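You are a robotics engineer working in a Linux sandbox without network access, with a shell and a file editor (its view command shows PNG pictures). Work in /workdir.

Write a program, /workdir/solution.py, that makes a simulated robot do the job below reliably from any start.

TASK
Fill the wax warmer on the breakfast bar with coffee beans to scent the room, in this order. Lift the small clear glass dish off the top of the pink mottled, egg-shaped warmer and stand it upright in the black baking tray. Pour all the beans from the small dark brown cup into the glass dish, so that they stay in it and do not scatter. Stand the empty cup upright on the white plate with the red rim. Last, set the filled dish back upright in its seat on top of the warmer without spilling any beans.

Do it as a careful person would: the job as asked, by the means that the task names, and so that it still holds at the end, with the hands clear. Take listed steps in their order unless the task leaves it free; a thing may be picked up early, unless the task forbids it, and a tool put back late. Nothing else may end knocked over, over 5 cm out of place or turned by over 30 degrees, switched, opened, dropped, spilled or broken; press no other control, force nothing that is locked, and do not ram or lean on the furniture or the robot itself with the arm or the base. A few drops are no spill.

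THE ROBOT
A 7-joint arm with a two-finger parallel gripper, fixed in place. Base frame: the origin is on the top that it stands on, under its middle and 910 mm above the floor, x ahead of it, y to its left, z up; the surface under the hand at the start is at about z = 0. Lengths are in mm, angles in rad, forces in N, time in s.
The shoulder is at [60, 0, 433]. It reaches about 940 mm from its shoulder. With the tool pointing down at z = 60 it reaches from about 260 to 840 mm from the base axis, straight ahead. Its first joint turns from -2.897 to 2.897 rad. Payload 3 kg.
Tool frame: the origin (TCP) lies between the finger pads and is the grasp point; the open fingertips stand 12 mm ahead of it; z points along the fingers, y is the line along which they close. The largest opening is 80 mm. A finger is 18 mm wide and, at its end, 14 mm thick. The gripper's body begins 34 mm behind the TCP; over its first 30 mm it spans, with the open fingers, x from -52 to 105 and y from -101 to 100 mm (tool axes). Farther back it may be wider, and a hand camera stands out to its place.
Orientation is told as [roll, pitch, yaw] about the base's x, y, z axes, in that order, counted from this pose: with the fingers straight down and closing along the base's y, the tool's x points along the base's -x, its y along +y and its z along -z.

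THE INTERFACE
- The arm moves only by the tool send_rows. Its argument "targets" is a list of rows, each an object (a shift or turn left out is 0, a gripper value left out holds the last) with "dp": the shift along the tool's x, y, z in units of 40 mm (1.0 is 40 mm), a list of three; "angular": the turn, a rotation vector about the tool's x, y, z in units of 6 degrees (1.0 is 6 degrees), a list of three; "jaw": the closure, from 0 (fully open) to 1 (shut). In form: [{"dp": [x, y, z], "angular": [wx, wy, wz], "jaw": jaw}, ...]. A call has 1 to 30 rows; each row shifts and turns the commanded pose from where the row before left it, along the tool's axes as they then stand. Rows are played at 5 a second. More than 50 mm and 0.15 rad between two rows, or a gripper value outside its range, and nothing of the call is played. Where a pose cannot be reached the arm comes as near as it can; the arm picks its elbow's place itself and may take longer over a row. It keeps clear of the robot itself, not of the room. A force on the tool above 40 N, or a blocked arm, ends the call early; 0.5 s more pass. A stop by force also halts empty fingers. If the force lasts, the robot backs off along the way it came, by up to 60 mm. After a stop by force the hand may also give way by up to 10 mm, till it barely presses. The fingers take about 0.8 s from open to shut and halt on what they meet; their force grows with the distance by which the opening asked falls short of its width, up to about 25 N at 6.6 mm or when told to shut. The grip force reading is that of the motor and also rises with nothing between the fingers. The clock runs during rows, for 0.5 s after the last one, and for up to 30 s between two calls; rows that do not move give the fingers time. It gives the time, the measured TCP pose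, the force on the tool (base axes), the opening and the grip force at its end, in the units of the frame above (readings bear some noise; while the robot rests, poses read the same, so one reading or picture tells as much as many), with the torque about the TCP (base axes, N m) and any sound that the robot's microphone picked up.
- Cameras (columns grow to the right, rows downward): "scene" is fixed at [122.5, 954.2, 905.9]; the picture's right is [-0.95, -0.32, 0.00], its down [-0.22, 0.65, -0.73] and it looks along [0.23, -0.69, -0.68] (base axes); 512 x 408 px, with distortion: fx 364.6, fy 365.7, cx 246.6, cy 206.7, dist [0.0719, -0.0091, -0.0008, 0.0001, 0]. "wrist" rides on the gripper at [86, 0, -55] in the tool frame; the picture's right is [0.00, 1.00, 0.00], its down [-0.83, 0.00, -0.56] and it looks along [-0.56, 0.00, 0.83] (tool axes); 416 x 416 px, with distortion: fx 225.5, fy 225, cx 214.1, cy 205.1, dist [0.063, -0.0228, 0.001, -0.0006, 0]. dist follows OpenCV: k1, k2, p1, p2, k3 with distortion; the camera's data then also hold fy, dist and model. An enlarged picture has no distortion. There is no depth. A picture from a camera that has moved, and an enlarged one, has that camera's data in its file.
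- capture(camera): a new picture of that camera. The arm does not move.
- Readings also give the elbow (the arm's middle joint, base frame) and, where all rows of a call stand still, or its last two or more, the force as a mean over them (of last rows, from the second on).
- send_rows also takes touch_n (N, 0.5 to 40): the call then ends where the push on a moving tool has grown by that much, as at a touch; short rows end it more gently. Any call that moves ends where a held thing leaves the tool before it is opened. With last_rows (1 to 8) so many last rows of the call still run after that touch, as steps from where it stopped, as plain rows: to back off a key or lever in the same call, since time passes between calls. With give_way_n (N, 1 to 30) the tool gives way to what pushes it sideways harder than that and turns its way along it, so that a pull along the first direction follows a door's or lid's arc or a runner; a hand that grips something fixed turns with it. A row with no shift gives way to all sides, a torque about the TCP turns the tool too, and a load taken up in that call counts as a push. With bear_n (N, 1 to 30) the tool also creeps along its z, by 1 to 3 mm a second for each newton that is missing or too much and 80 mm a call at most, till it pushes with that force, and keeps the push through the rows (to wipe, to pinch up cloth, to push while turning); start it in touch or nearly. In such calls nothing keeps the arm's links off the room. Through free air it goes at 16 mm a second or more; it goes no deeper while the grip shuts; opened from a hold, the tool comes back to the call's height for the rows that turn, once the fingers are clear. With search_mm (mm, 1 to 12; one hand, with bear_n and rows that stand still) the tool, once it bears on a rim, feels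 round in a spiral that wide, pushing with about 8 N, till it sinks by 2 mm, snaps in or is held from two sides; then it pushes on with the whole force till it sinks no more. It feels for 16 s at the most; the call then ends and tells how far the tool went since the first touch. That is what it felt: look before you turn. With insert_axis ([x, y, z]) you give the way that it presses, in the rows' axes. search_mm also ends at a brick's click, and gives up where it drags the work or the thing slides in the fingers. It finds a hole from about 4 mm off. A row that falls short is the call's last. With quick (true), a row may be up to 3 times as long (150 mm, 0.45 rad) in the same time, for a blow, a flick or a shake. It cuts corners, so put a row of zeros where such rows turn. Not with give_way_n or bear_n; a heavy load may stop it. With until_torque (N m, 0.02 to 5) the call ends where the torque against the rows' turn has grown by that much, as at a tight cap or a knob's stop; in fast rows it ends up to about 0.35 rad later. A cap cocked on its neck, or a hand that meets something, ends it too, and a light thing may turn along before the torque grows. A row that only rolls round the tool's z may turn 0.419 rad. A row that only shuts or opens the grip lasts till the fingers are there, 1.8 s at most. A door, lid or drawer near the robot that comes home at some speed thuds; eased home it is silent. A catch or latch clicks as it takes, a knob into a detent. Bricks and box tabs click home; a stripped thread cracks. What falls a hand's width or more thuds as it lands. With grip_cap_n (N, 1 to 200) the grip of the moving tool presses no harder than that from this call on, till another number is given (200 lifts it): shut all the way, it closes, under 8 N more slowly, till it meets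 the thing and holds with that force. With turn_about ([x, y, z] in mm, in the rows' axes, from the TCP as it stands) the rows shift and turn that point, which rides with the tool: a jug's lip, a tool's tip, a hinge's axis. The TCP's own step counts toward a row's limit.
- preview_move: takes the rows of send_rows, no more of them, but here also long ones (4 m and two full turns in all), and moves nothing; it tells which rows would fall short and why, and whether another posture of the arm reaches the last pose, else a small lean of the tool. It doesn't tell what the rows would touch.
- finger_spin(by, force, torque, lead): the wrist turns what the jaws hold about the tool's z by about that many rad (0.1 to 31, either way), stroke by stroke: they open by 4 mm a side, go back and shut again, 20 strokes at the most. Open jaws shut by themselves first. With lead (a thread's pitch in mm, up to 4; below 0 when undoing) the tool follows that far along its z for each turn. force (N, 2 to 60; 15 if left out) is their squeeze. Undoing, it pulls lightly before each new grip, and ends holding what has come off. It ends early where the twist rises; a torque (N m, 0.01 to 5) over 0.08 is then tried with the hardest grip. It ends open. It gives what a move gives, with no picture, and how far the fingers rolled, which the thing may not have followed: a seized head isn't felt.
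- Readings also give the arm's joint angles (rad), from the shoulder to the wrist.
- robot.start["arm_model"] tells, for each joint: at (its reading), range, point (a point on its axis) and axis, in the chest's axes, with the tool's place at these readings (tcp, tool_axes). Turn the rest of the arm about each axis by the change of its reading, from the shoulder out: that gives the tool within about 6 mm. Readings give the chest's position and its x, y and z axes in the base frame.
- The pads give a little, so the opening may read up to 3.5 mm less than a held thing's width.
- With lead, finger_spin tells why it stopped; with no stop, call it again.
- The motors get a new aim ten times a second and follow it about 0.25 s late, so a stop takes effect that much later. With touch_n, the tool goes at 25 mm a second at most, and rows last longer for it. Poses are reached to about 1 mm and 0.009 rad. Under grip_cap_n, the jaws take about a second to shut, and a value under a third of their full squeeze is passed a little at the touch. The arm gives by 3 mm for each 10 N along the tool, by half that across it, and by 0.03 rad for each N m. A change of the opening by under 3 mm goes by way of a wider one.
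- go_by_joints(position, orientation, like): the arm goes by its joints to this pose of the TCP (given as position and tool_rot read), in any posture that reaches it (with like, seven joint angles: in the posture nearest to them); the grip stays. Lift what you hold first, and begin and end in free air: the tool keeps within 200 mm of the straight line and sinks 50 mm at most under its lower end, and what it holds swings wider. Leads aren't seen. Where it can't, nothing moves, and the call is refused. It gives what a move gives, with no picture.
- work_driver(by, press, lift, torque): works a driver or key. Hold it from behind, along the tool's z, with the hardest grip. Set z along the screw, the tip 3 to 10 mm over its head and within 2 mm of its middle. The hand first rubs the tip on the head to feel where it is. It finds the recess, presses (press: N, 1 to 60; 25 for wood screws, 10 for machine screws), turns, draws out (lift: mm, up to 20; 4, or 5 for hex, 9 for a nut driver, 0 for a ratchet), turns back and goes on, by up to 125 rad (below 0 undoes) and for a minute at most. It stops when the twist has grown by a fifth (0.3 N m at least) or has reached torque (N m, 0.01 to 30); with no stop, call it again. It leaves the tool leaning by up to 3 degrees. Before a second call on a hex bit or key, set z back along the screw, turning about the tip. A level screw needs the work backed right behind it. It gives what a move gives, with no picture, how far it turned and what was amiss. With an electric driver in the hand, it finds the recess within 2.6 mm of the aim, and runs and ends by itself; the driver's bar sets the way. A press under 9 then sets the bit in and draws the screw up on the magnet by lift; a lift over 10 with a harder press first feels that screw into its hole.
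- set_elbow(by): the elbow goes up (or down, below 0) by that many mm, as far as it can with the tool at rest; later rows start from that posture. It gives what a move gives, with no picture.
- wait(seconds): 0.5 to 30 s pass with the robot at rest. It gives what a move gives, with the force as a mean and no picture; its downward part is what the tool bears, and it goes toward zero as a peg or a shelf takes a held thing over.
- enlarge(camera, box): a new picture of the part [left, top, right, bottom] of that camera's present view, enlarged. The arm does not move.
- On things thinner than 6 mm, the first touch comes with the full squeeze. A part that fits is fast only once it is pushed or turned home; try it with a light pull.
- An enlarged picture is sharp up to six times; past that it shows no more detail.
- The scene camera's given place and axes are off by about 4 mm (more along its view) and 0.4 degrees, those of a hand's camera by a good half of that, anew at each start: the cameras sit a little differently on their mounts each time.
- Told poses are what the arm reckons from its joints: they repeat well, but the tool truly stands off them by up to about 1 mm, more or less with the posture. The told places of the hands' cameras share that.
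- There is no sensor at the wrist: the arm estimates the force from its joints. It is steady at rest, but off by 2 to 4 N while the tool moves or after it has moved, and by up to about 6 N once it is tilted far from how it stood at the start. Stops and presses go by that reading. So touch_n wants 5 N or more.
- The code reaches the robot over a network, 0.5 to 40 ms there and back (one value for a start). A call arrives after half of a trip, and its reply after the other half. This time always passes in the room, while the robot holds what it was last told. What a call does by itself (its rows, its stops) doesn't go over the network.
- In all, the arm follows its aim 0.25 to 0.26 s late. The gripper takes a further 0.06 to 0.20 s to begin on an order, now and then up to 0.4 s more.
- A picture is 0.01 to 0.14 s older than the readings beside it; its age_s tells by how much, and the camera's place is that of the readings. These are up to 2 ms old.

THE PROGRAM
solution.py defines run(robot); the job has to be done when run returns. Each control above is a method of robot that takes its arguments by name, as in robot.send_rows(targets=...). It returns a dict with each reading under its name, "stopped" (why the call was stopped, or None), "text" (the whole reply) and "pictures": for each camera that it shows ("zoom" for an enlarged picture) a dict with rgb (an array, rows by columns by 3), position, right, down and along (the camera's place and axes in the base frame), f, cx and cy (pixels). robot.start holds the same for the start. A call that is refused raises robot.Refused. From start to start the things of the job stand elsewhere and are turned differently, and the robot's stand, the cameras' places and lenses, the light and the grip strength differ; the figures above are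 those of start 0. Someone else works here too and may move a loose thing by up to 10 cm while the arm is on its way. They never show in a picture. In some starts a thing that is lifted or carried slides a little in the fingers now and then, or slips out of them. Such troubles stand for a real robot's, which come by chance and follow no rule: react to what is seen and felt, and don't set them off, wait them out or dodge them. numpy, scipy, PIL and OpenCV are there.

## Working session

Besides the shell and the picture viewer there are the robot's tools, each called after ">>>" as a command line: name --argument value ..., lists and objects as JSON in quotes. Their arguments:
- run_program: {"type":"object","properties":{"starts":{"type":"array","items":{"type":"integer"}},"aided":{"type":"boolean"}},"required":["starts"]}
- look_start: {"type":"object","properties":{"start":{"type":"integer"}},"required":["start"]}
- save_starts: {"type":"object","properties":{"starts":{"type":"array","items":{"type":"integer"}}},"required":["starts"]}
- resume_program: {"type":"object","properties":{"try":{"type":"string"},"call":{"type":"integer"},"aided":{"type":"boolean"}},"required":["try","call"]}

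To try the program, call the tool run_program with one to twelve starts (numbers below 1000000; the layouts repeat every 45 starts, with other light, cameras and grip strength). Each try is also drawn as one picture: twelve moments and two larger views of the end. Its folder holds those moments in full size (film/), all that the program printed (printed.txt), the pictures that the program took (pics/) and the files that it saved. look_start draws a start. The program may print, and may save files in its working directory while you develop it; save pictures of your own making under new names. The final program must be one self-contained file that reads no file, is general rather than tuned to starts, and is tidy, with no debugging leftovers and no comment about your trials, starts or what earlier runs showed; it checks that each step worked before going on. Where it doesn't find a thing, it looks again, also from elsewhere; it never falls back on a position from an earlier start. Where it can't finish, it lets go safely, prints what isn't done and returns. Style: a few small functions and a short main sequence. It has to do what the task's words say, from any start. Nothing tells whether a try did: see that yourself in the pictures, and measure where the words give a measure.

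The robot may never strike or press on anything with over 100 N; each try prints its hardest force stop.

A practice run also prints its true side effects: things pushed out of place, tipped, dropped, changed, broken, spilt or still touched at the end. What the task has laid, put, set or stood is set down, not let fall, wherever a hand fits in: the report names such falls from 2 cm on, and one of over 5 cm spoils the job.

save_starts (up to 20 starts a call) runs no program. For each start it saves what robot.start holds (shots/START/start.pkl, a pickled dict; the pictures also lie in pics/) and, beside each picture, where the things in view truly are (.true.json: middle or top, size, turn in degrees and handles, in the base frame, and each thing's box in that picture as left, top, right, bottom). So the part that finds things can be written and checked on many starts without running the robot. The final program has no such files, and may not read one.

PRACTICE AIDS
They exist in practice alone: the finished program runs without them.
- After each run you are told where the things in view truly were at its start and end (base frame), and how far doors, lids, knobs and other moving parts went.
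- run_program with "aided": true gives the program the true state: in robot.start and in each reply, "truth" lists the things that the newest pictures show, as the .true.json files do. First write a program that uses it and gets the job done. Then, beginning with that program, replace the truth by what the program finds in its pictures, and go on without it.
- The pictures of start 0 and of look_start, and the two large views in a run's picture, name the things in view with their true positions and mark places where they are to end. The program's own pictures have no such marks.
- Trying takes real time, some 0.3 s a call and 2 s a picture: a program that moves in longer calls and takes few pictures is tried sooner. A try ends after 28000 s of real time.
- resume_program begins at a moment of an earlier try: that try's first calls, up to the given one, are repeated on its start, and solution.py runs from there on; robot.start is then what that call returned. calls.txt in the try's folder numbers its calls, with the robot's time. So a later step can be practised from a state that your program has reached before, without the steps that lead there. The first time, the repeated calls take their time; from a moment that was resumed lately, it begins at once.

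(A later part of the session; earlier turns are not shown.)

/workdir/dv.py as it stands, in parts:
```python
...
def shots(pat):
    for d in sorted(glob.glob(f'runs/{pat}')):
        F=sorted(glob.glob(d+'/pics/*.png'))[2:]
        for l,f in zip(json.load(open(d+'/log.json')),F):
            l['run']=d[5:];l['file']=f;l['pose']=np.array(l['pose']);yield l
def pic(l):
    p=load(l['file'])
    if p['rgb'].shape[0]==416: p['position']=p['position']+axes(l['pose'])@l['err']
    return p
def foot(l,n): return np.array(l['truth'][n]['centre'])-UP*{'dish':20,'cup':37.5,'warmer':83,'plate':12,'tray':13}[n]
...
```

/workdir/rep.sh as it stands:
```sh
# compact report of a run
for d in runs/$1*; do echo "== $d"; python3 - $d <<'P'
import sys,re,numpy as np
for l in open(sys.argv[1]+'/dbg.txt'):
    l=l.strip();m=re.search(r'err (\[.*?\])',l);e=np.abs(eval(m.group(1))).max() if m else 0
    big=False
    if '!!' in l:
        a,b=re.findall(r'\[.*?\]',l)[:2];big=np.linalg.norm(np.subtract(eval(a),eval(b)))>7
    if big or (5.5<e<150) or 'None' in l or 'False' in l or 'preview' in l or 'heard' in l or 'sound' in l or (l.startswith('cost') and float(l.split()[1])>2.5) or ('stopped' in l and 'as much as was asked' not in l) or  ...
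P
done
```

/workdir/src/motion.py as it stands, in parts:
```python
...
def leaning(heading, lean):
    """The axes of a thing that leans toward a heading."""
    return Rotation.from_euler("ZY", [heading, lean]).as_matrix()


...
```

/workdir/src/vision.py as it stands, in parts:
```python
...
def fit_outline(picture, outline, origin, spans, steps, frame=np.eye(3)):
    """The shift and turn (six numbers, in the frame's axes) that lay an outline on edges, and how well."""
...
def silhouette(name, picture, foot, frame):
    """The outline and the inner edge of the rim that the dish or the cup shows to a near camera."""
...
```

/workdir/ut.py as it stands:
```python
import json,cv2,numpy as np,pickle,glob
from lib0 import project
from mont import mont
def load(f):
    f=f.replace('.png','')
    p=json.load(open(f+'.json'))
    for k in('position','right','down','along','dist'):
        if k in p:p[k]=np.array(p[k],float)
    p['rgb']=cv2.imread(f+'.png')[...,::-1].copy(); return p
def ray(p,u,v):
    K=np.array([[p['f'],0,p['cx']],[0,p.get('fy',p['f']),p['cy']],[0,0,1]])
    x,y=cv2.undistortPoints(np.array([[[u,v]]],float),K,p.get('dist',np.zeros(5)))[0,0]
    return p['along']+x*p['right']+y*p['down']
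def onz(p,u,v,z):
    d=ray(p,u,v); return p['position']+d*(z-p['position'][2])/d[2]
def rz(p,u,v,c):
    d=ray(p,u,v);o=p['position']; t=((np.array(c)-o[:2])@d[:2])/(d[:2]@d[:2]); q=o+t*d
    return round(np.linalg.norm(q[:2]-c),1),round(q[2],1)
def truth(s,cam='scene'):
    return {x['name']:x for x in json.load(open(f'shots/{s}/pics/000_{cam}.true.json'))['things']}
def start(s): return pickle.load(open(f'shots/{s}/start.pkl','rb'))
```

```bash
cd /workdir; sh rep.sh 013; for s in 130 96; do echo; echo "#### $s"; grep -n -B8 -A14 -m1 -E "left the|leaves|slip" runs/013_start$s/dbg.txt | cut -c1-260; done
```

```text
== runs/013_start107
   cpu 28.970892774
== runs/013_start112
   cpu 29.655820211
== runs/013_start113
   cpu 29.43313731
== runs/013_start116
   @grip dish pic 118 0.24 [0.0, 38.7, 29.0] 12.0 err [-5.7, -2.2, 2.4] lean -0.2 2
   cpu 35.705544386
== runs/013_start118
   cpu 29.702388693
== runs/013_start119
   @grip dish pic 37 0.27 [0.0, -38.7, 29.0] -30.0 err [-2.2, 1.5, 15.7] lean -0.0 1
   cpu 28.494556921
== runs/013_start120
   cpu 28.378991352
== runs/013_start125
   !! MOVED dish [820.0, 260.0, 185.0] [815.0, 265.0, 185.0] tilt 1 call 41 hand was [787, 240, 195] now [786.9, 240.3, 194.8]
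   cpu 30.803445373
== runs/013_start130
   70 103.4 [750, 288, 149] [83, 44, 0] F [-2, -2, -3] w 0.0 q [0.0, 1.0, 0.3, 1.5, 0.8, 0.6, -1.9] inhand [77, 7, 81] tilt 0  stopped in row 4: the held thing left the tool; the commanded pose is now the measured one
   cpu 31.746301696
== runs/013_start131
   !! MOVED dish [433.0, -232.0, 24.0] [480.0, -195.0, 24.0] tilt 0 call 56 hand was [476, -188, 149] now [475.8, -188.7, 81.0]
   @ahead cup pic 100 False 0.33 [10.2, -2.8] err [1.2, 0.8]
   cpu 40.553866117
== runs/013_start92
   cpu 30.410752639
== runs/013_start96
   70 103.0 [677, 55, 269] [96, 45, 0] F [0, 1, -1] w 0.0 q [-0.4, 0.6, 0.4, 1.8, 0.7, 1.1, -2.2] inhand [161, 10, 167] tilt 0  stopped in row 6: the held thing left the tool; the commanded pose is now the measured one
   cpu 30.990312161

#### 130
59-   @ahead cup pic 62 True 0.43 [4.4, -2.2] err [0.9, 1.1]
60-63 96.2 [753, 284, 64] [83, 45, 0] F [0, -3, 0] w 80.2 q [-0.1, 1.3, 0.6, 1.4, 0.5, 0.5, -1.8]    
61-64 97.6 [753, 284, 64] [83, 45, 0] F [0, -2, 0] w 70.7 q [-0.1, 1.3, 0.6, 1.4, 0.5, 0.5, -1.8]    
62-65 99.5 [753, 284, 102] [82, 45, 0] F [1, -2, -3] w 70.7 q [-0.2, 1.2, 0.6, 1.4, 0.5, 0.5, -1.8] inhand [17, 1, 21] tilt 0   
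63-   @grip cup pic 66 0.59 [-1.8, 0.0, 61.2] 42.4 err [1.3, -0.2, 2.7] lean -2.7 0
64-67 100.9 [753, 284, 103] [83, 45, 0] F [-1, -2, -2] w 70.7 q [0.0, 1.1, 0.3, 1.4, 0.9, 0.6, -2.0] inhand [17, 1, 20] tilt 0 ELBOW  
65-   cost 0.13 n 123
66-69 102.2 [752, 285, 150] [83, 45, 0] F [1, -3, -2] w 64.6 q [0.0, 1.0, 0.3, 1.5, 0.9, 0.6, -1.9] inhand [74, 15, 81] tilt 5   
67:70 103.4 [750, 288, 149] [83, 44, 0] F [-2, -2, -3] w 0.0 q [0.0, 1.0, 0.3, 1.5, 0.8, 0.6, -1.9] inhand [77, 7, 81] tilt 0  stopped in row 4: the held thing left the tool; the commanded pose is now the measured one 
68-71 104.9 [750, 288, 149] [83, 44, 0] F [0, -2, -1] w 79.8 q [0.0, 1.0, 0.3, 1.5, 0.8, 0.6, -1.9]    
69-72 107.2 [743, 233, 204] [83, 44, 0] F [0, 0, -3] w 79.8 q [-0.1, 0.8, 0.3, 1.6, 0.8, 0.7, -1.9]    
70-73 108.5 [743, 233, 234] [83, 44, 0] F [-1, -2, -2] w 79.8 q [-0.1, 0.7, 0.3, 1.6, 0.8, 0.7, -1.9]    
71-   cost 0.02 n 323
72-75 114.3 [714, 338, 163] [128, -22, 0] F [-1, -2, 1] w 79.8 q [0.7, 0.9, -0.2, 1.4, -0.3, 0.8, -1.5]    
73-   @update cup pic 76 moved 8.6 scores [0.68, 0.68] err [-0.8, -0.5]
74-77 115.2 [714, 337, 163] [128, -22, 0] F [-1, -1, 0] w 79.8 q [0.7, 0.9, -0.2, 1.4, -0.3, 0.8, -1.5]    
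75-   cost 0.05 n 59
76-79 120.1 [749, 232, 119] [98, 45, 0] F [-1, -1, -1] w 79.8 q [-0.1, 1.1, 0.4, 1.3, 0.6, 0.9, -2.0]    
77-   @ahead cup pic 80 True 0.4 [3.4, -1.9] err [-0.1, 1.3]
78-81 124.5 [742, 290, 63] [98, 45, 0] F [1, -2, 0] w 79.8 q [-0.0, 1.3, 0.4, 1.2, 0.6, 0.8, -2.0]    
79-82 125.9 [742, 290, 63] [98, 45, 0] F [1, -2, 0] w 70.7 q [-0.0, 1.3, 0.4, 1.2, 0.6, 0.8, -2.0]    
80-83 127.8 [742, 289, 102] [98, 45, 0] F [-1, -2, -3] w 70.7 q [-0.0, 1.2, 0.4, 1.3, 0.6, 0.8, -2.0] inhand [18, 0, 19] tilt 0   
81-   @grip cup pic 84 0.59 [-0.2, 0.0, 60.8] 43.3 err [0.3, 0.7, 2.9] lean -1.5 0

#### 96
59-62 91.6 [683, 0, 120] [95, 45, 0] F [0, 1, 1] w 79.8 q [-0.7, 1.0, 0.6, 1.7, 0.4, 0.9, -2.2]    
60-   @ahead cup pic 63 True 0.54 [1.5, 2.1] err [1.2, 1.2]
61-64 96.0 [676, 55, 64] [95, 45, 0] F [0, 1, -2] w 79.8 q [-0.6, 1.1, 0.6, 1.7, 0.4, 0.8, -2.2]    
62-65 97.4 [676, 55, 64] [95, 45, 0] F [0, 1, -2] w 70.7 q [-0.6, 1.1, 0.6, 1.7, 0.4, 0.8, -2.2]    
63-66 99.3 [677, 56, 101] [95, 45, 0] F [0, 0, -2] w 70.7 q [-0.6, 1.0, 0.6, 1.7, 0.4, 0.8, -2.2] inhand [18, 1, 19] tilt 0   
64-   @grip cup pic 67 0.59 [-1.9, 0.0, 61.0] 44.1 err [0.4, 1.1, 2.8] lean -0.9 0
65-68 100.6 [677, 56, 102] [96, 45, 0] F [0, 1, -1] w 70.7 q [-0.4, 0.9, 0.3, 1.7, 0.7, 0.9, -2.3] inhand [18, 1, 19] tilt 0 ELBOW  
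66-   cost 0.14 n 107
67:70 103.0 [677, 55, 269] [96, 45, 0] F [0, 1, -1] w 0.0 q [-0.4, 0.6, 0.4, 1.8, 0.7, 1.1, -2.2] inhand [161, 10, 167] tilt 0  stopped in row 6: the held thing left the tool; the commanded pose is now the measured one 
68-71 104.3 [677, 55, 269] [96, 45, 0] F [0, 1, -1] w 79.6 q [-0.4, 0.6, 0.4, 1.8, 0.7, 1.1, -2.2]    
69-72 106.7 [683, 1, 324] [96, 45, 0] F [0, 1, -1] w 79.6 q [-0.5, 0.5, 0.3, 1.8, 0.6, 1.2, -2.2]    
70-73 108.0 [682, 1, 354] [96, 45, 0] F [2, 1, -2] w 79.6 q [-0.5, 0.5, 0.3, 1.7, 0.6, 1.3, -2.1]    
71-   cost 0.02 n 411
72-75 112.6 [657, 113, 162] [110, -22, 0] F [1, -1, 1] w 79.6 q [0.3, 0.6, -0.1, 2.0, -0.6, 0.6, -1.2]    
73-   @update cup pic 76 moved 9.4 scores [0.6, 0.6] err [0.4, -1.6]
74-77 113.5 [657, 113, 162] [110, -22, 0] F [1, -1, 1] w 79.6 q [0.3, 0.6, -0.1, 2.0, -0.6, 0.6, -1.2]    
75-   cost 0.07 n 64
76-79 117.8 [672, 0, 119] [95, 45, 0] F [1, 1, 0] w 79.6 q [-0.7, 0.9, 0.6, 1.8, 0.4, 0.9, -2.2]    
77-   @ahead cup pic 80 True 0.51 [5.4, -0.2] err [0.3, 1.1]
78-81 122.2 [667, 58, 64] [95, 45, 0] F [2, 0, -1] w 79.6 q [-0.6, 1.1, 0.6, 1.7, 0.4, 0.7, -2.2]    
79-82 123.6 [667, 58, 64] [95, 45, 0] F [2, 0, -1] w 68.4 q [-0.6, 1.1, 0.6, 1.7, 0.4, 0.7, -2.2]    
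80-83 125.5 [668, 57, 102] [95, 45, 0] F [0, 0, -3] w 68.4 q [-0.6, 1.0, 0.6, 1.8, 0.4, 0.7, -2.2] inhand [18, 0, 18] tilt 0   
81-   @grip cup pic 84 0.6 [-1.5, 0.0, 61.0] 44.4 err [0.3, 1.4, 2.1] lean -0.6 0
```

```bash
cd /workdir && grep -n "" runs/013_start116/dbg.txt | sed -n '/pic 10[0-9]/,$p' | cut -c1-250; echo; sed -n '/pic 2[0-9]/,/pic 5[0-9]/p' runs/013_start119/dbg.txt | cut -c1-250; echo;  sed -n '/pic 2[0-9]/,/pic 4[0-9]/p' runs/013_start125/dbg.txt | cut -c1-250
```

```text
97:   @update cup pic 102 moved 3.7 scores [0.75, 0.75] err [2.2, 0.2]
98:   cost 0.08 n 118
99:104 185.1 [352, -702, 246] [53, -23, 0] F [1, 1, 1] w 80.0 q [-1.2, 0.8, 0.1, 1.4, -0.6, 0.8, -1.7]    
100:105 187.0 [291, -769, 257] [59, -22, 0] F [2, 1, 1] w 80.0 q [-1.4, 0.9, 0.2, 1.2, -0.6, 0.9, -1.9]    
101:   @update warmer pic 106 moved 0.5 scores [0.46, 0.46] err [-0.6, 0.0]
102:   cost 0.03 n 412
103:108 192.5 [519, -350, 81] [47, -22, 0] F [2, -2, 1] w 80.0 q [-0.8, 0.8, 0.2, 1.9, -0.8, 0.7, -0.7]    
104:109 193.2 [521, -351, 81] [47, -22, 0] F [2, -1, 1] w 80.0 q [-0.8, 0.8, 0.2, 1.9, -0.8, 0.7, -0.7]    
105:   @update dish pic 110 moved 0.8 scores [0.74, 0.74] err [1.6, 0.7]
106:111 195.2 [521, -351, 81] [47, -22, 0] F [2, -1, 1] w 25.9 q [-0.8, 0.8, 0.2, 1.9, -0.8, 0.7, -0.7]    
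107:   cost 0.13 n 403
108:113 202.1 [468, -356, 88] [17, 12, -6] F [1, -1, 1] w 25.9 q [-1.1, 0.7, 0.3, 2.2, -0.6, 0.1, -0.7]    
109:   @ahead dish pic 114 True 0.61 [0.9, -1.0] err [2.1, 0.3]
110:115 205.4 [469, -357, 33] [17, 12, -6] F [0, 0, 1] w 25.9 q [-1.1, 0.9, 0.2, 2.2, -0.6, -0.0, -0.7]    
111:   !! MOVED dish [478.0, -394.0, 24.0] [484.0, -392.0, 25.0] tilt 1 call 116 hand was [469, -357, 33] now [468.5, -356.8, 33.1]
112:116 206.5 [468, -357, 33] [17, 12, -6] F [1, 0, 0] w 4.8 q [-1.1, 0.9, 0.2, 2.2, -0.6, -0.0, -0.7]    
113:117 208.5 [468, -357, 70] [17, 12, -6] F [1, 0, -3] w 3.2 q [-1.1, 0.8, 0.3, 2.2, -0.6, 0.0, -0.7] inhand [-3, -37, 16] tilt 2   
114:   @grip dish pic 118 0.24 [0.0, 38.7, 29.0] 12.0 err [-5.7, -2.2, 2.4] lean -0.2 2
115:   cost 2.35 n 16
116:120 213.7 [281, -812, 287] [-17, 12, -6] F [1, 1, -1] w 2.6 q [-1.5, 1.2, 0.4, 0.7, -0.2, 1.1, -1.0] inhand [-3, -37, 17] tilt 2   
117:121 214.5 [282, -813, 286] [-17, 12, -6] F [1, 0, -1] w 2.7 q [-1.5, 1.2, 0.4, 0.6, -0.2, 1.1, -1.0] inhand [-3, -36, 16] tilt 2   
118:   @update warmer pic 122 moved 3.5 scores [0.54, 0.54] err [2.7, -1.0]
119:123 216.1 [273, -785, 229] [-16, 12, -6] F [3, 0, 0] w 2.7 q [-1.6, 1.1, 0.4, 1.1, -0.3, 0.9, -1.0] inhand [-3, -37, 16] tilt 2   
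120:124 217.0 [274, -784, 218] [-17, 12, -6] F [1, 0, 1] w 2.7 q [-1.6, 1.1, 0.4, 1.1, -0.3, 0.9, -1.0] inhand [-3, -36, 17] tilt 2   
121:125 220.3 [273, -784, 198] [-17, 12, -6] F [1, 0, 1] w 2.7 q [-1.6, 1.1, 0.4, 1.1, -0.3, 0.8, -1.0] inhand [-4, -37, 17] tilt 2  stopped in row 14: the force on the tool changed by as much as was asked; the commanded pose now lies on the r 
122:126 221.4 [274, -784, 198] [-17, 12, -6] F [1, 0, 0] w 25.7 q [-1.6, 1.1, 0.4, 1.0, -0.3, 0.9, -1.0]    
123:127 223.2 [273, -784, 252] [-17, 12, -6] F [1, 0, 0] w 25.7 q [-1.6, 1.0, 0.4, 1.1, -0.3, 0.9, -1.0]    
124:   cost 0.09 n 76
125:129 225.2 [240, -663, 299] [-17, 12, -6] F [2, -1, 0] w 25.7 q [-1.8, 0.5, 0.5, 1.8, -0.2, 0.7, -0.9]    
126:130 230.7 [259, -653, 301] [59, -22, 0] F [2, 0, 0] w 25.7 q [-1.7, 0.5, 0.5, 1.8, -0.8, 0.8, -1.7]    
127:131 232.2 [293, -770, 242] [59, -22, 0] F [2, 1, 1] w 25.7 q [-1.5, 1.0, 0.4, 1.2, -0.8, 0.9, -1.8]    
128:   @update dish pic 132 moved 7.4 scores [0.36, 0.36] err [1.1, 2.5]
129:133 234.4 [294, -770, 272] [59, -22, 0] F [2, 0, 0] w 25.7 q [-1.5, 0.9, 0.4, 1.2, -0.8, 0.9, -1.9]    
130:   cost 0.0 n 78
131:135 235.7 [293, -770, 258] [59, -22, 0] F [1, -1, 1] w 25.7 q [-1.5, 1.0, 0.4, 1.2, -0.8, 0.9, -1.9]    
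132:   @update warmer pic 136 moved 1.0 scores [0.36, 0.36] err [2.9, 0.0]
133:   cost 0.0 n 83
134:138 237.1 [301, -770, 242] [59, -22, 0] F [1, -1, 2] w 25.7 q [-1.5, 1.0, 0.4, 1.2, -0.8, 0.9, -1.9]    
135:   @update dish pic 139 moved 0.8 scores [0.45, 0.45] err [1.1, 1.7]
136:140 238.7 [300, -770, 242] [59, -22, 0] F [1, -1, 2] w 25.7 q [-1.5, 1.0, 0.4, 1.2, -0.8, 0.9, -1.9]    
137:   cost 0.02 n 284
138:142 242.0 [238, -801, 248] [59, -15, -6] F [3, 0, 1] w 25.7 q [-1.6, 1.0, 0.5, 1.1, -0.7, 0.9, -2.1]    
139:143 242.7 [237, -802, 250] [59, -15, -6] F [3, 0, 0] w 25.7 q [-1.6, 1.0, 0.5, 1.1, -0.7, 0.9, -2.1]    
140:   @ahead dish pic 144 True 0.31 [0.9, -1.0] err [1.7, 1.8]
141:145 246.1 [237, -801, 194] [59, -15, -6] F [2, 0, 2] w 25.7 q [-1.6, 1.1, 0.5, 1.1, -0.7, 0.8, -2.0]    
142:146 247.2 [237, -801, 194] [59, -15, -6] F [2, 0, 2] w 6.1 q [-1.6, 1.1, 0.5, 1.1, -0.7, 0.8, -2.0]    
143:147 249.1 [238, -801, 232] [59, -15, -6] F [2, 0, -1] w 6.1 q [-1.6, 1.1, 0.5, 1.1, -0.7, 0.9, -2.1] inhand [-1, -37, 13] tilt 0   
144:   @grip dish pic 148 0.24 [0.6, 38.7, 29.0] -15.0 err [1.1, 1.4, 0.2] lean -0.1 0
145:   cost 0.07 n 30
146:150 250.3 [238, -801, 270] [59, -15, -6] F [2, 0, 0] w 6.1 q [-1.6, 1.0, 0.5, 1.1, -0.7, 0.9, -2.1] inhand [0, -37, 13] tilt 0   
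147:151 251.4 [292, -752, 270] [59, -15, -6] F [1, 0, -1] w 6.1 q [-1.6, 0.9, 0.5, 1.3, -0.7, 0.9, -1.9] inhand [-1, -37, 13] tilt 0   
148:152 252.1 [292, -753, 263] [59, -15, -6] F [1, 0, 0] w 6.1 q [-1.6, 0.9, 0.5, 1.3, -0.7, 0.8, -1.9] inhand [-1, -37, 14] tilt 0   
149:   @update warmer pic 153 moved 1.9 scores [0.47, 0.47] err [2.7, 1.9]
150:154 253.8 [230, -798, 229] [59, -15, -6] F [3, 0, -1] w 6.1 q [-1.7, 1.1, 0.5, 1.1, -0.7, 0.9, -2.0] inhand [-1, -37, 13] tilt 0   
151:155 254.7 [230, -797, 218] [59, -15, -6] F [2, 0, 0] w 6.1 q [-1.6, 1.1, 0.5, 1.1, -0.7, 0.8, -2.0] inhand [-1, -37, 13] tilt 0   
152:156 258.3 [230, -797, 194] [59, -15, -6] F [3, 0, 1] w 6.1 q [-1.6, 1.1, 0.5, 1.1, -0.7, 0.8, -2.0] inhand [-1, -37, 13] tilt 0  stopped in row 15: the force on the tool changed by as much as was asked; the commanded pose now lies on the r 
153:157 259.4 [229, -798, 194] [59, -15, -6] F [3, 0, 0] w 26.1 q [-1.6, 1.1, 0.5, 1.1, -0.7, 0.8, -2.0]    
154:158 261.2 [230, -797, 249] [59, -15, -6] F [2, 0, 0] w 26.1 q [-1.6, 1.0, 0.5, 1.1, -0.7, 0.9, -2.1]    
155:   cost 0.01 n 94
156:160 262.9 [294, -767, 242] [59, -22, 0] F [1, -2, 1] w 26.1 q [-1.5, 1.0, 0.4, 1.2, -0.8, 0.9, -1.8]    
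157:   @update dish pic 161 moved 1.2 scores [0.28, 0.28] err [1.9, 2.1]
158:   cost 0.08 n 30
159:163 270.3 [179, -397, 444] [-69, -1, 0] F [2, -1, 1] w 26.1 q [-1.7, -0.4, 0.4, 2.5, 0.2, 1.1, -0.2]    
160:164 271.6 [176, -382, 450] [-73, 0, 0] F [1, -2, 0] w 26.1 q [-1.7, -0.5, 0.4, 2.5, 0.2, 1.1, -0.2]    
161:cpu 35.705544386

   @update warmer pic 22 moved 0.5 scores [0.45, 0.45] err [-2.8, 0.7]
   cost 0.06 n 344
24 36.5 [270, 332, 273] [96, -22, 0] F [0, 1, 0] w 80.1 q [0.9, -0.0, 0.2, 2.5, -0.3, 1.0, -0.4]    
25 37.2 [270, 330, 272] [96, -22, 0] F [0, 1, -1] w 80.1 q [0.9, -0.0, 0.2, 2.5, -0.2, 1.0, -0.4]    
   @update tray pic 26 moved 8.0 scores [0.67, 0.67] err [-0.2, 2.0]
   cost 0.06 n 120
28 43.0 [688, 492, 242] [170, -21, 0] F [2, 1, 1] w 80.1 q [0.6, 0.9, 0.2, 1.2, -0.6, 0.8, -1.9]    
   @update dish pic 29 moved 1.1 scores [0.45, 0.45] err [-1.9, -0.0]
30 44.9 [688, 492, 242] [170, -22, 0] F [2, 1, 1] w 26.2 q [0.6, 0.9, 0.2, 1.2, -0.6, 0.8, -1.9]    
   cost 1.41 n 85
32 49.7 [743, 519, 249] [-175, -30, 6] F [2, 1, 1] w 26.2 q [0.6, 1.1, 0.1, 0.9, -0.7, 0.8, -2.2]    
   @ahead dish pic 33 True 0.27 [-0.4, 0.5] err [-1.7, -0.2]
34 53.1 [745, 520, 193] [-175, -30, 6] F [2, 1, 0] w 26.2 q [0.7, 1.3, 0.1, 0.8, -0.7, 0.8, -2.2]    
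35 54.2 [745, 520, 194] [-175, -30, 6] F [2, 2, 1] w 6.8 q [0.7, 1.3, 0.1, 0.8, -0.7, 0.8, -2.2]    
36 56.1 [744, 519, 232] [-175, -30, 6] F [2, 2, -1] w 5.9 q [0.6, 1.2, 0.1, 0.9, -0.7, 0.8, -2.2] inhand [-13, 38, 26] tilt 1   
   @grip dish pic 37 0.27 [0.0, -38.7, 29.0] -30.0 err [-2.2, 1.5, 15.7] lean -0.0 1
   cost 0.12 n 84
39 58.1 [629, 432, 299] [-175, -30, 6] F [1, 2, -1] w 5.3 q [0.6, 0.5, 0.1, 1.8, -0.8, 0.6, -2.0] inhand [-15, 37, 27] tilt 0   
40 61.8 [248, 431, 300] [113, -30, 6] F [-1, 2, -2] w 2.0 q [1.1, 0.2, 0.2, 2.1, -0.3, 1.3, -0.6] inhand [-23, 35, 26] tilt 4   
41 62.9 [240, 415, 230] [113, -30, 6] F [-2, 1, -1] w 2.0 q [1.1, 0.3, 0.2, 2.2, -0.3, 1.1, -0.5] inhand [-24, 36, 25] tilt 5   
   @update tray pic 42 moved 1.5 scores [0.63, 0.63] err [-0.2, 3.5]
43 66.9 [306, 293, 67] [113, -30, 6] F [-1, 2, 0] w 2.0 q [1.0, 0.6, -0.0, 2.4, -0.6, 0.7, -0.4] inhand [-24, 36, 26] tilt 4   
   @grip dish pic 44 0.37 [-9.2, -38.7, 49.4] -30.0 err [0.0, 1.4, 0.9] lean -0.2 4
45 68.0 [311, 285, 77] [113, -30, 6] F [0, 3, -4] w 2.0 q [1.0, 0.5, -0.0, 2.4, -0.6, 0.7, -0.4] inhand [-24, 36, 26] tilt 4   
46 71.4 [312, 286, 54] [113, -30, 6] F [0, 3, -1] w 1.8 q [1.0, 0.6, -0.1, 2.4, -0.7, 0.6, -0.4] inhand [-22, 37, 24] tilt 3  stopped in row 14: the force on the tool changed by as much as was asked; the commanded pose now lies on the r 
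47 72.3 [312, 286, 54] [113, -30, 6] F [0, 3, -1] w 25.7 q [1.0, 0.6, -0.1, 2.4, -0.7, 0.6, -0.4]    
48 74.1 [311, 285, 109] [113, -30, 6] F [0, 2, -2] w 25.7 q [1.0, 0.4, -0.0, 2.5, -0.6, 0.7, -0.5]    
   cost 0.02 n 356
50 76.5 [264, 336, 272] [98, -22, 0] F [-1, 0, 0] w 25.7 q [1.0, -0.0, 0.1, 2.5, -0.3, 1.0, -0.4]    
   @update tray pic 51 moved 1.7 scores [0.68, 0.68] err [-1.0, 2.0]

   @update warmer pic 21 moved 36.5 scores [0.27, 0.49] err [0.6, 3.0]
   cost 0.01 n 185
23 33.0 [776, 301, 257] [139, -22, 0] F [-1, -2, 0] w 80.1 q [0.4, 0.8, 0.1, 1.3, -0.5, 0.9, -1.7]    
   @update warmer pic 24 moved 2.4 scores [0.48, 0.48] err [0.3, 0.6]
   cost 0.03 n 396
26 38.0 [348, 491, 274] [143, -22, 0] F [0, 0, -1] w 80.1 q [0.9, 0.3, 0.3, 2.1, -0.6, 0.9, -1.0]    
27 38.8 [348, 490, 273] [144, -21, 0] F [-1, -2, -1] w 80.1 q [0.9, 0.3, 0.3, 2.1, -0.6, 0.9, -1.0]    
   @update tray pic 28 moved 21.1 scores [0.73, 0.73] err [1.5, 2.8]
   cost 0.0 n 397
30 41.4 [347, 510, 271] [145, -22, 0] F [0, -1, 0] w 80.1 q [0.9, 0.4, 0.3, 2.0, -0.6, 0.9, -1.0]    
   @update tray pic 31 moved 0.0 scores [0.73, 0.73] err [1.5, 2.8]
   cost 0.03 n 212
33 47.6 [777, 300, 243] [139, -22, 0] F [0, 0, 0] w 80.1 q [0.4, 0.9, 0.1, 1.3, -0.5, 0.9, -1.7]    
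34 48.3 [776, 300, 242] [139, -22, 0] F [0, 0, 0] w 80.1 q [0.4, 0.9, 0.1, 1.3, -0.5, 0.9, -1.6]    
   @update dish pic 35 moved 2.2 scores [0.3, 0.3] err [-1.5, 1.7]
36 50.5 [776, 300, 242] [139, -22, 0] F [1, 0, 0] w 26.0 q [0.4, 0.9, 0.1, 1.3, -0.5, 0.9, -1.7]    
   cost 0.08 n 483
38 56.0 [786, 240, 249] [124, 0, -6] F [1, -1, -1] w 26.0 q [0.1, 0.8, 0.2, 1.3, -0.2, 0.9, -1.8]    
   @ahead dish pic 39 True 0.29 [0.5, -1.8] err [-0.9, 2.4]
40 59.2 [787, 240, 195] [124, 0, -6] F [1, 0, 1] w 26.0 q [0.1, 0.9, 0.2, 1.3, -0.2, 0.8, -1.7]    
   !! MOVED dish [820.0, 260.0, 185.0] [815.0, 265.0, 185.0] tilt 1 call 41 hand was [787, 240, 195] now [786.9, 240.3, 194.8]
41 60.7 [787, 240, 195] [124, 0, -6] F [1, -2, -1] w 2.6 q [0.1, 0.9, 0.2, 1.3, -0.2, 0.8, -1.8]    
42 62.4 [787, 241, 232] [124, 0, -6] F [0, 0, -1] w 2.6 q [0.2, 0.9, 0.2, 1.3, -0.2, 0.9, -1.8] inhand [-5, -36, 13] tilt 1   
   @grip dish pic 43 0.33 [-7.5, 38.7, 29.6] 0.0 err [0.0, 3.3, -0.6] lean 0.1 1
```

View /workdir/runs/013_start116/film.png

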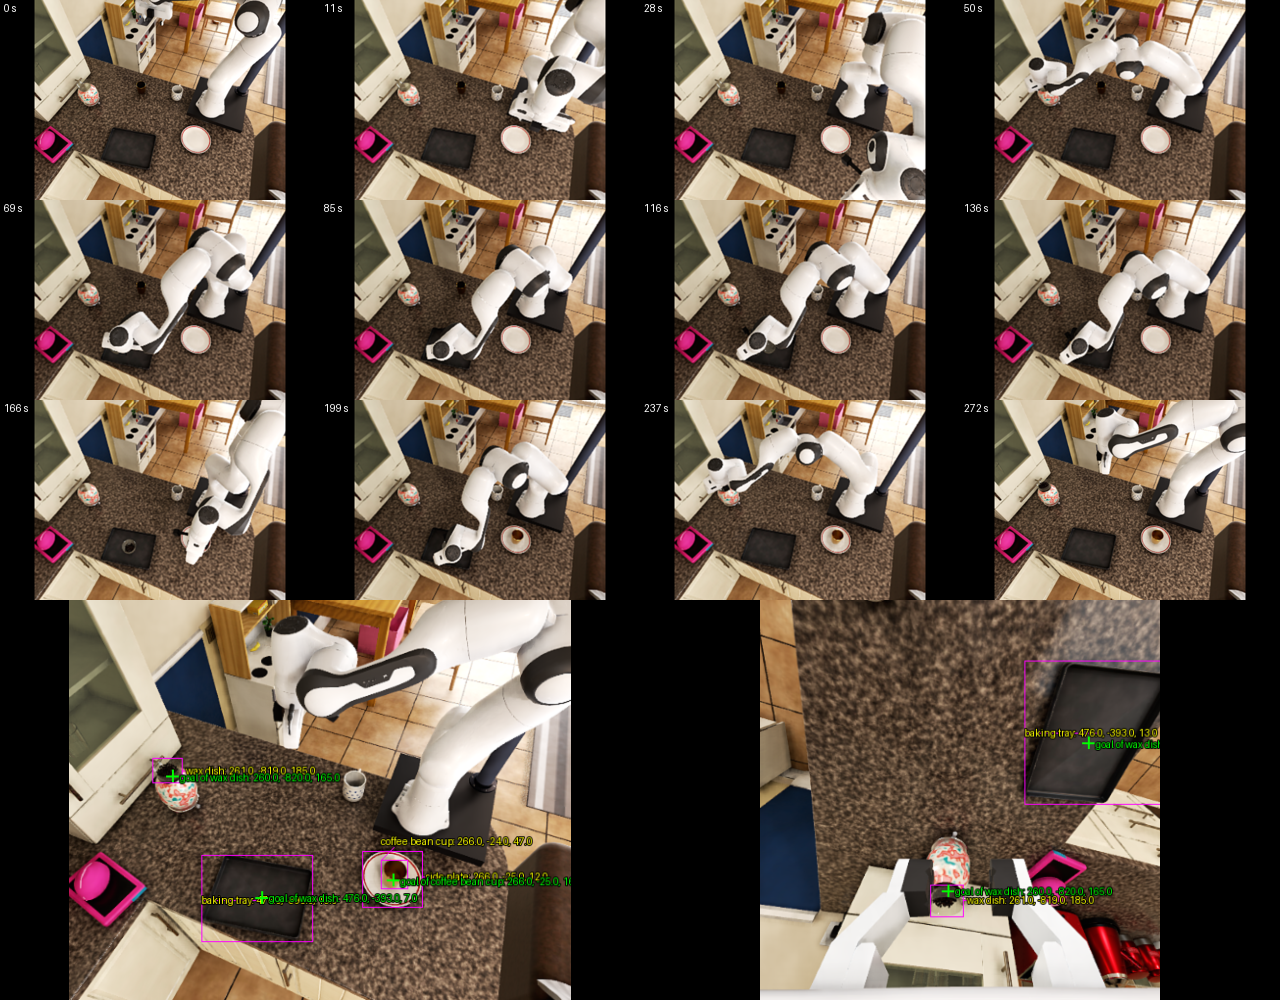

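```bash
cd /workdir && cat dv.py; cat mont.py; ls runs; ls runs/013_start119 runs/013_start119/pics | head -40; nproc
```

```text
exec(''.join(open(f'src/{n}.py').read() for n in('head','motion','vision','arm','job')))
from ut import load,mont,truth,start
import json,glob
def shot(run,n):
    L={l['n']:l for l in json.load(open(f'runs/{run}/log.json'))};l=L[n]
    p=load(sorted(glob.glob(f'runs/{run}/pics/*.png'))[2:][list(L).index(n)]);l['pose']=np.array(l['pose'])
    if p['rgb'].shape[0]==416: p['position']=p['position']+axes(l['pose'])@l['err']
    return p,l
def shots(pat):
    for d in sorted(glob.glob(f'runs/{pat}')):
        F=sorted(glob.glob(d+'/pics/*.png'))[2:]
        for l,f in zip(json.load(open(d+'/log.json')),F):
            l['run']=d[5:];l['file']=f;l['pose']=np.array(l['pose']);yield l
def pic(l):
    p=load(l['file'])
    if p['rgb'].shape[0]==416: p['position']=p['position']+axes(l['pose'])@l['err']
    return p
def foot(l,n): return np.array(l['truth'][n]['centre'])-UP*{'dish':20,'cup':37.5,'warmer':83,'plate':12,'tray':13}[n]
def draw(p,outs,k=1.5):
    im=cv2.resize(p['rgb'][...,::-1],None,fx=k,fy=k,interpolation=cv2.INTER_CUBIC);im=(255*(im/255)**.7).astype(np.uint8)
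    for o,col in outs:
        u,v=project(p,o[:,0])
        for a,b in zip(u,v): cv2.circle(im,(int((a+.5)*k),int((b+.5)*k)),1,col,-1)
    return im
import sys,cv2,numpy as np
def mont(files,out,cols=3,scale=1.0,labels=None):
    ims=[]
    for i,f in enumerate(files):
        im=cv2.imread(f) if isinstance(f,str) else f
        im=cv2.resize(im,None,fx=scale,fy=scale,interpolation=cv2.INTER_CUBIC if scale>1 else cv2.INTER_AREA)
        if labels: cv2.putText(im,str(labels[i]),(4,18),0,0.6,(0,255,0),2)
        ims.append(im)
    h=max(i.shape[0] for i in ims);w=max(i.shape[1] for i in ims)
    rows=(len(ims)+cols-1)//cols
    M=np.zeros((rows*h,cols*w,3),np.uint8)
    for i,im in enumerate(ims): M[i//cols*h:i//cols*h+im.shape[0],i%cols*w:i%cols*w+im.shape[1]]=im
    cv2.imwrite(out,M)
004_start16
005_start16
006_start25
007_start11
007_start15
007_start19
007_start2
007_start31
007_start36
007_start5
007_start52
008_start0
008_start15
008_start2
009_start15
009_start19
009_start21
009_start32
009_start7
009_start9
010_start9
011_start17
011_start2
011_start21
011_start22
011_start26
011_start28
011_start30
011_start33
011_start35
011_start40
011_start41
011_start9
012_start21
012_start33
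012_start9
013_start107
013_start112
013_start113
013_start116
013_start118
013_start119
013_start120
013_start125
013_start130
013_start131
013_start92
013_start96
runs/013_start119:
calls.txt
dbg.txt
film
film.png
log.json
pics
printed.txt
solution.py

runs/013_start119/pics:
000_scene.json
000_scene.png
000_wrist.json
000_wrist.png
001_scene.json
001_scene.png
006_wrist.json
006_wrist.png
011_wrist.json
011_wrist.png
015_wrist.json
015_wrist.png
016_scene.json
016_scene.png
023_wrist.json
023_wrist.png
026_wrist.json
026_wrist.png
031_wrist.json
031_wrist.png
035_wrist.json
035_wrist.png
040_wrist.json
040_wrist.png
045_wrist.json
045_wrist.png
051_wrist.json
051_wrist.png
054_wrist.json
2
```

```bash
cd /workdir && cat > g1.py <<'E'
exec(open('dv.py').read())
import pickle
D=[]
for l in list(shots('009*'))+list(shots('01[0-9]*')):
    if l['held']=='dish' and 'dish' in l['truth']:
        pose,grip=l['pose'],np.array(l['grip']);p=pic(l)
        if p['rgb'].shape[0]!=416: continue
        frame=leaning(pose[3],grip[4]-pose[4])
        true=frame.T@(foot(l,'dish')-(pose[:3]-frame@grip[:3]))
        outline=silhouette('dish',p,pose[:3]-frame@grip[:3],frame)-grip[:3]
        move,score=fit_outline(p,outline,pose[:3],[12,0,21,0,0,0],[1.5,.03],frame)
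        m2,s2=fit_outline(p,outline,pose[:3],[12,3,21,0,0,0],[1.5,.03],frame)
        m0,s0=fit_outline(p,outline,pose[:3],[1,0,1,0,0,0],[1,.03],frame)
        D.append((l,p,true))
        print(len(D)-1,l['run'],l['n'],int(pose[2]),int(np.degrees(grip[4])),'true',true.round(0),'tilt',l['truth']['dish']['tilt'],'| err',(move[:3]-true).round(0),round(score,2),'s0',round(s0,2),'| err',(m2[:3]-true).round(0),round(s2,2),'***'*int(np.abs(move[:3]-true).max()>5))
pickle.dump(D,open('grips.pkl','wb'))
E
python3 g1.py
```

```text
Traceback (most recent call last):
  File "/workdir/g1.py", line 4, in <module>
    for l in list(shots('009*'))+list(shots('01[0-9]*')):
                                 ~~~~^^^^^^^^^^^^^^^^^^^
  File "<string>", line 12, in shots
FileNotFoundError: [Errno 2] No such file or directory: 'runs/010_start9/log.json'
```

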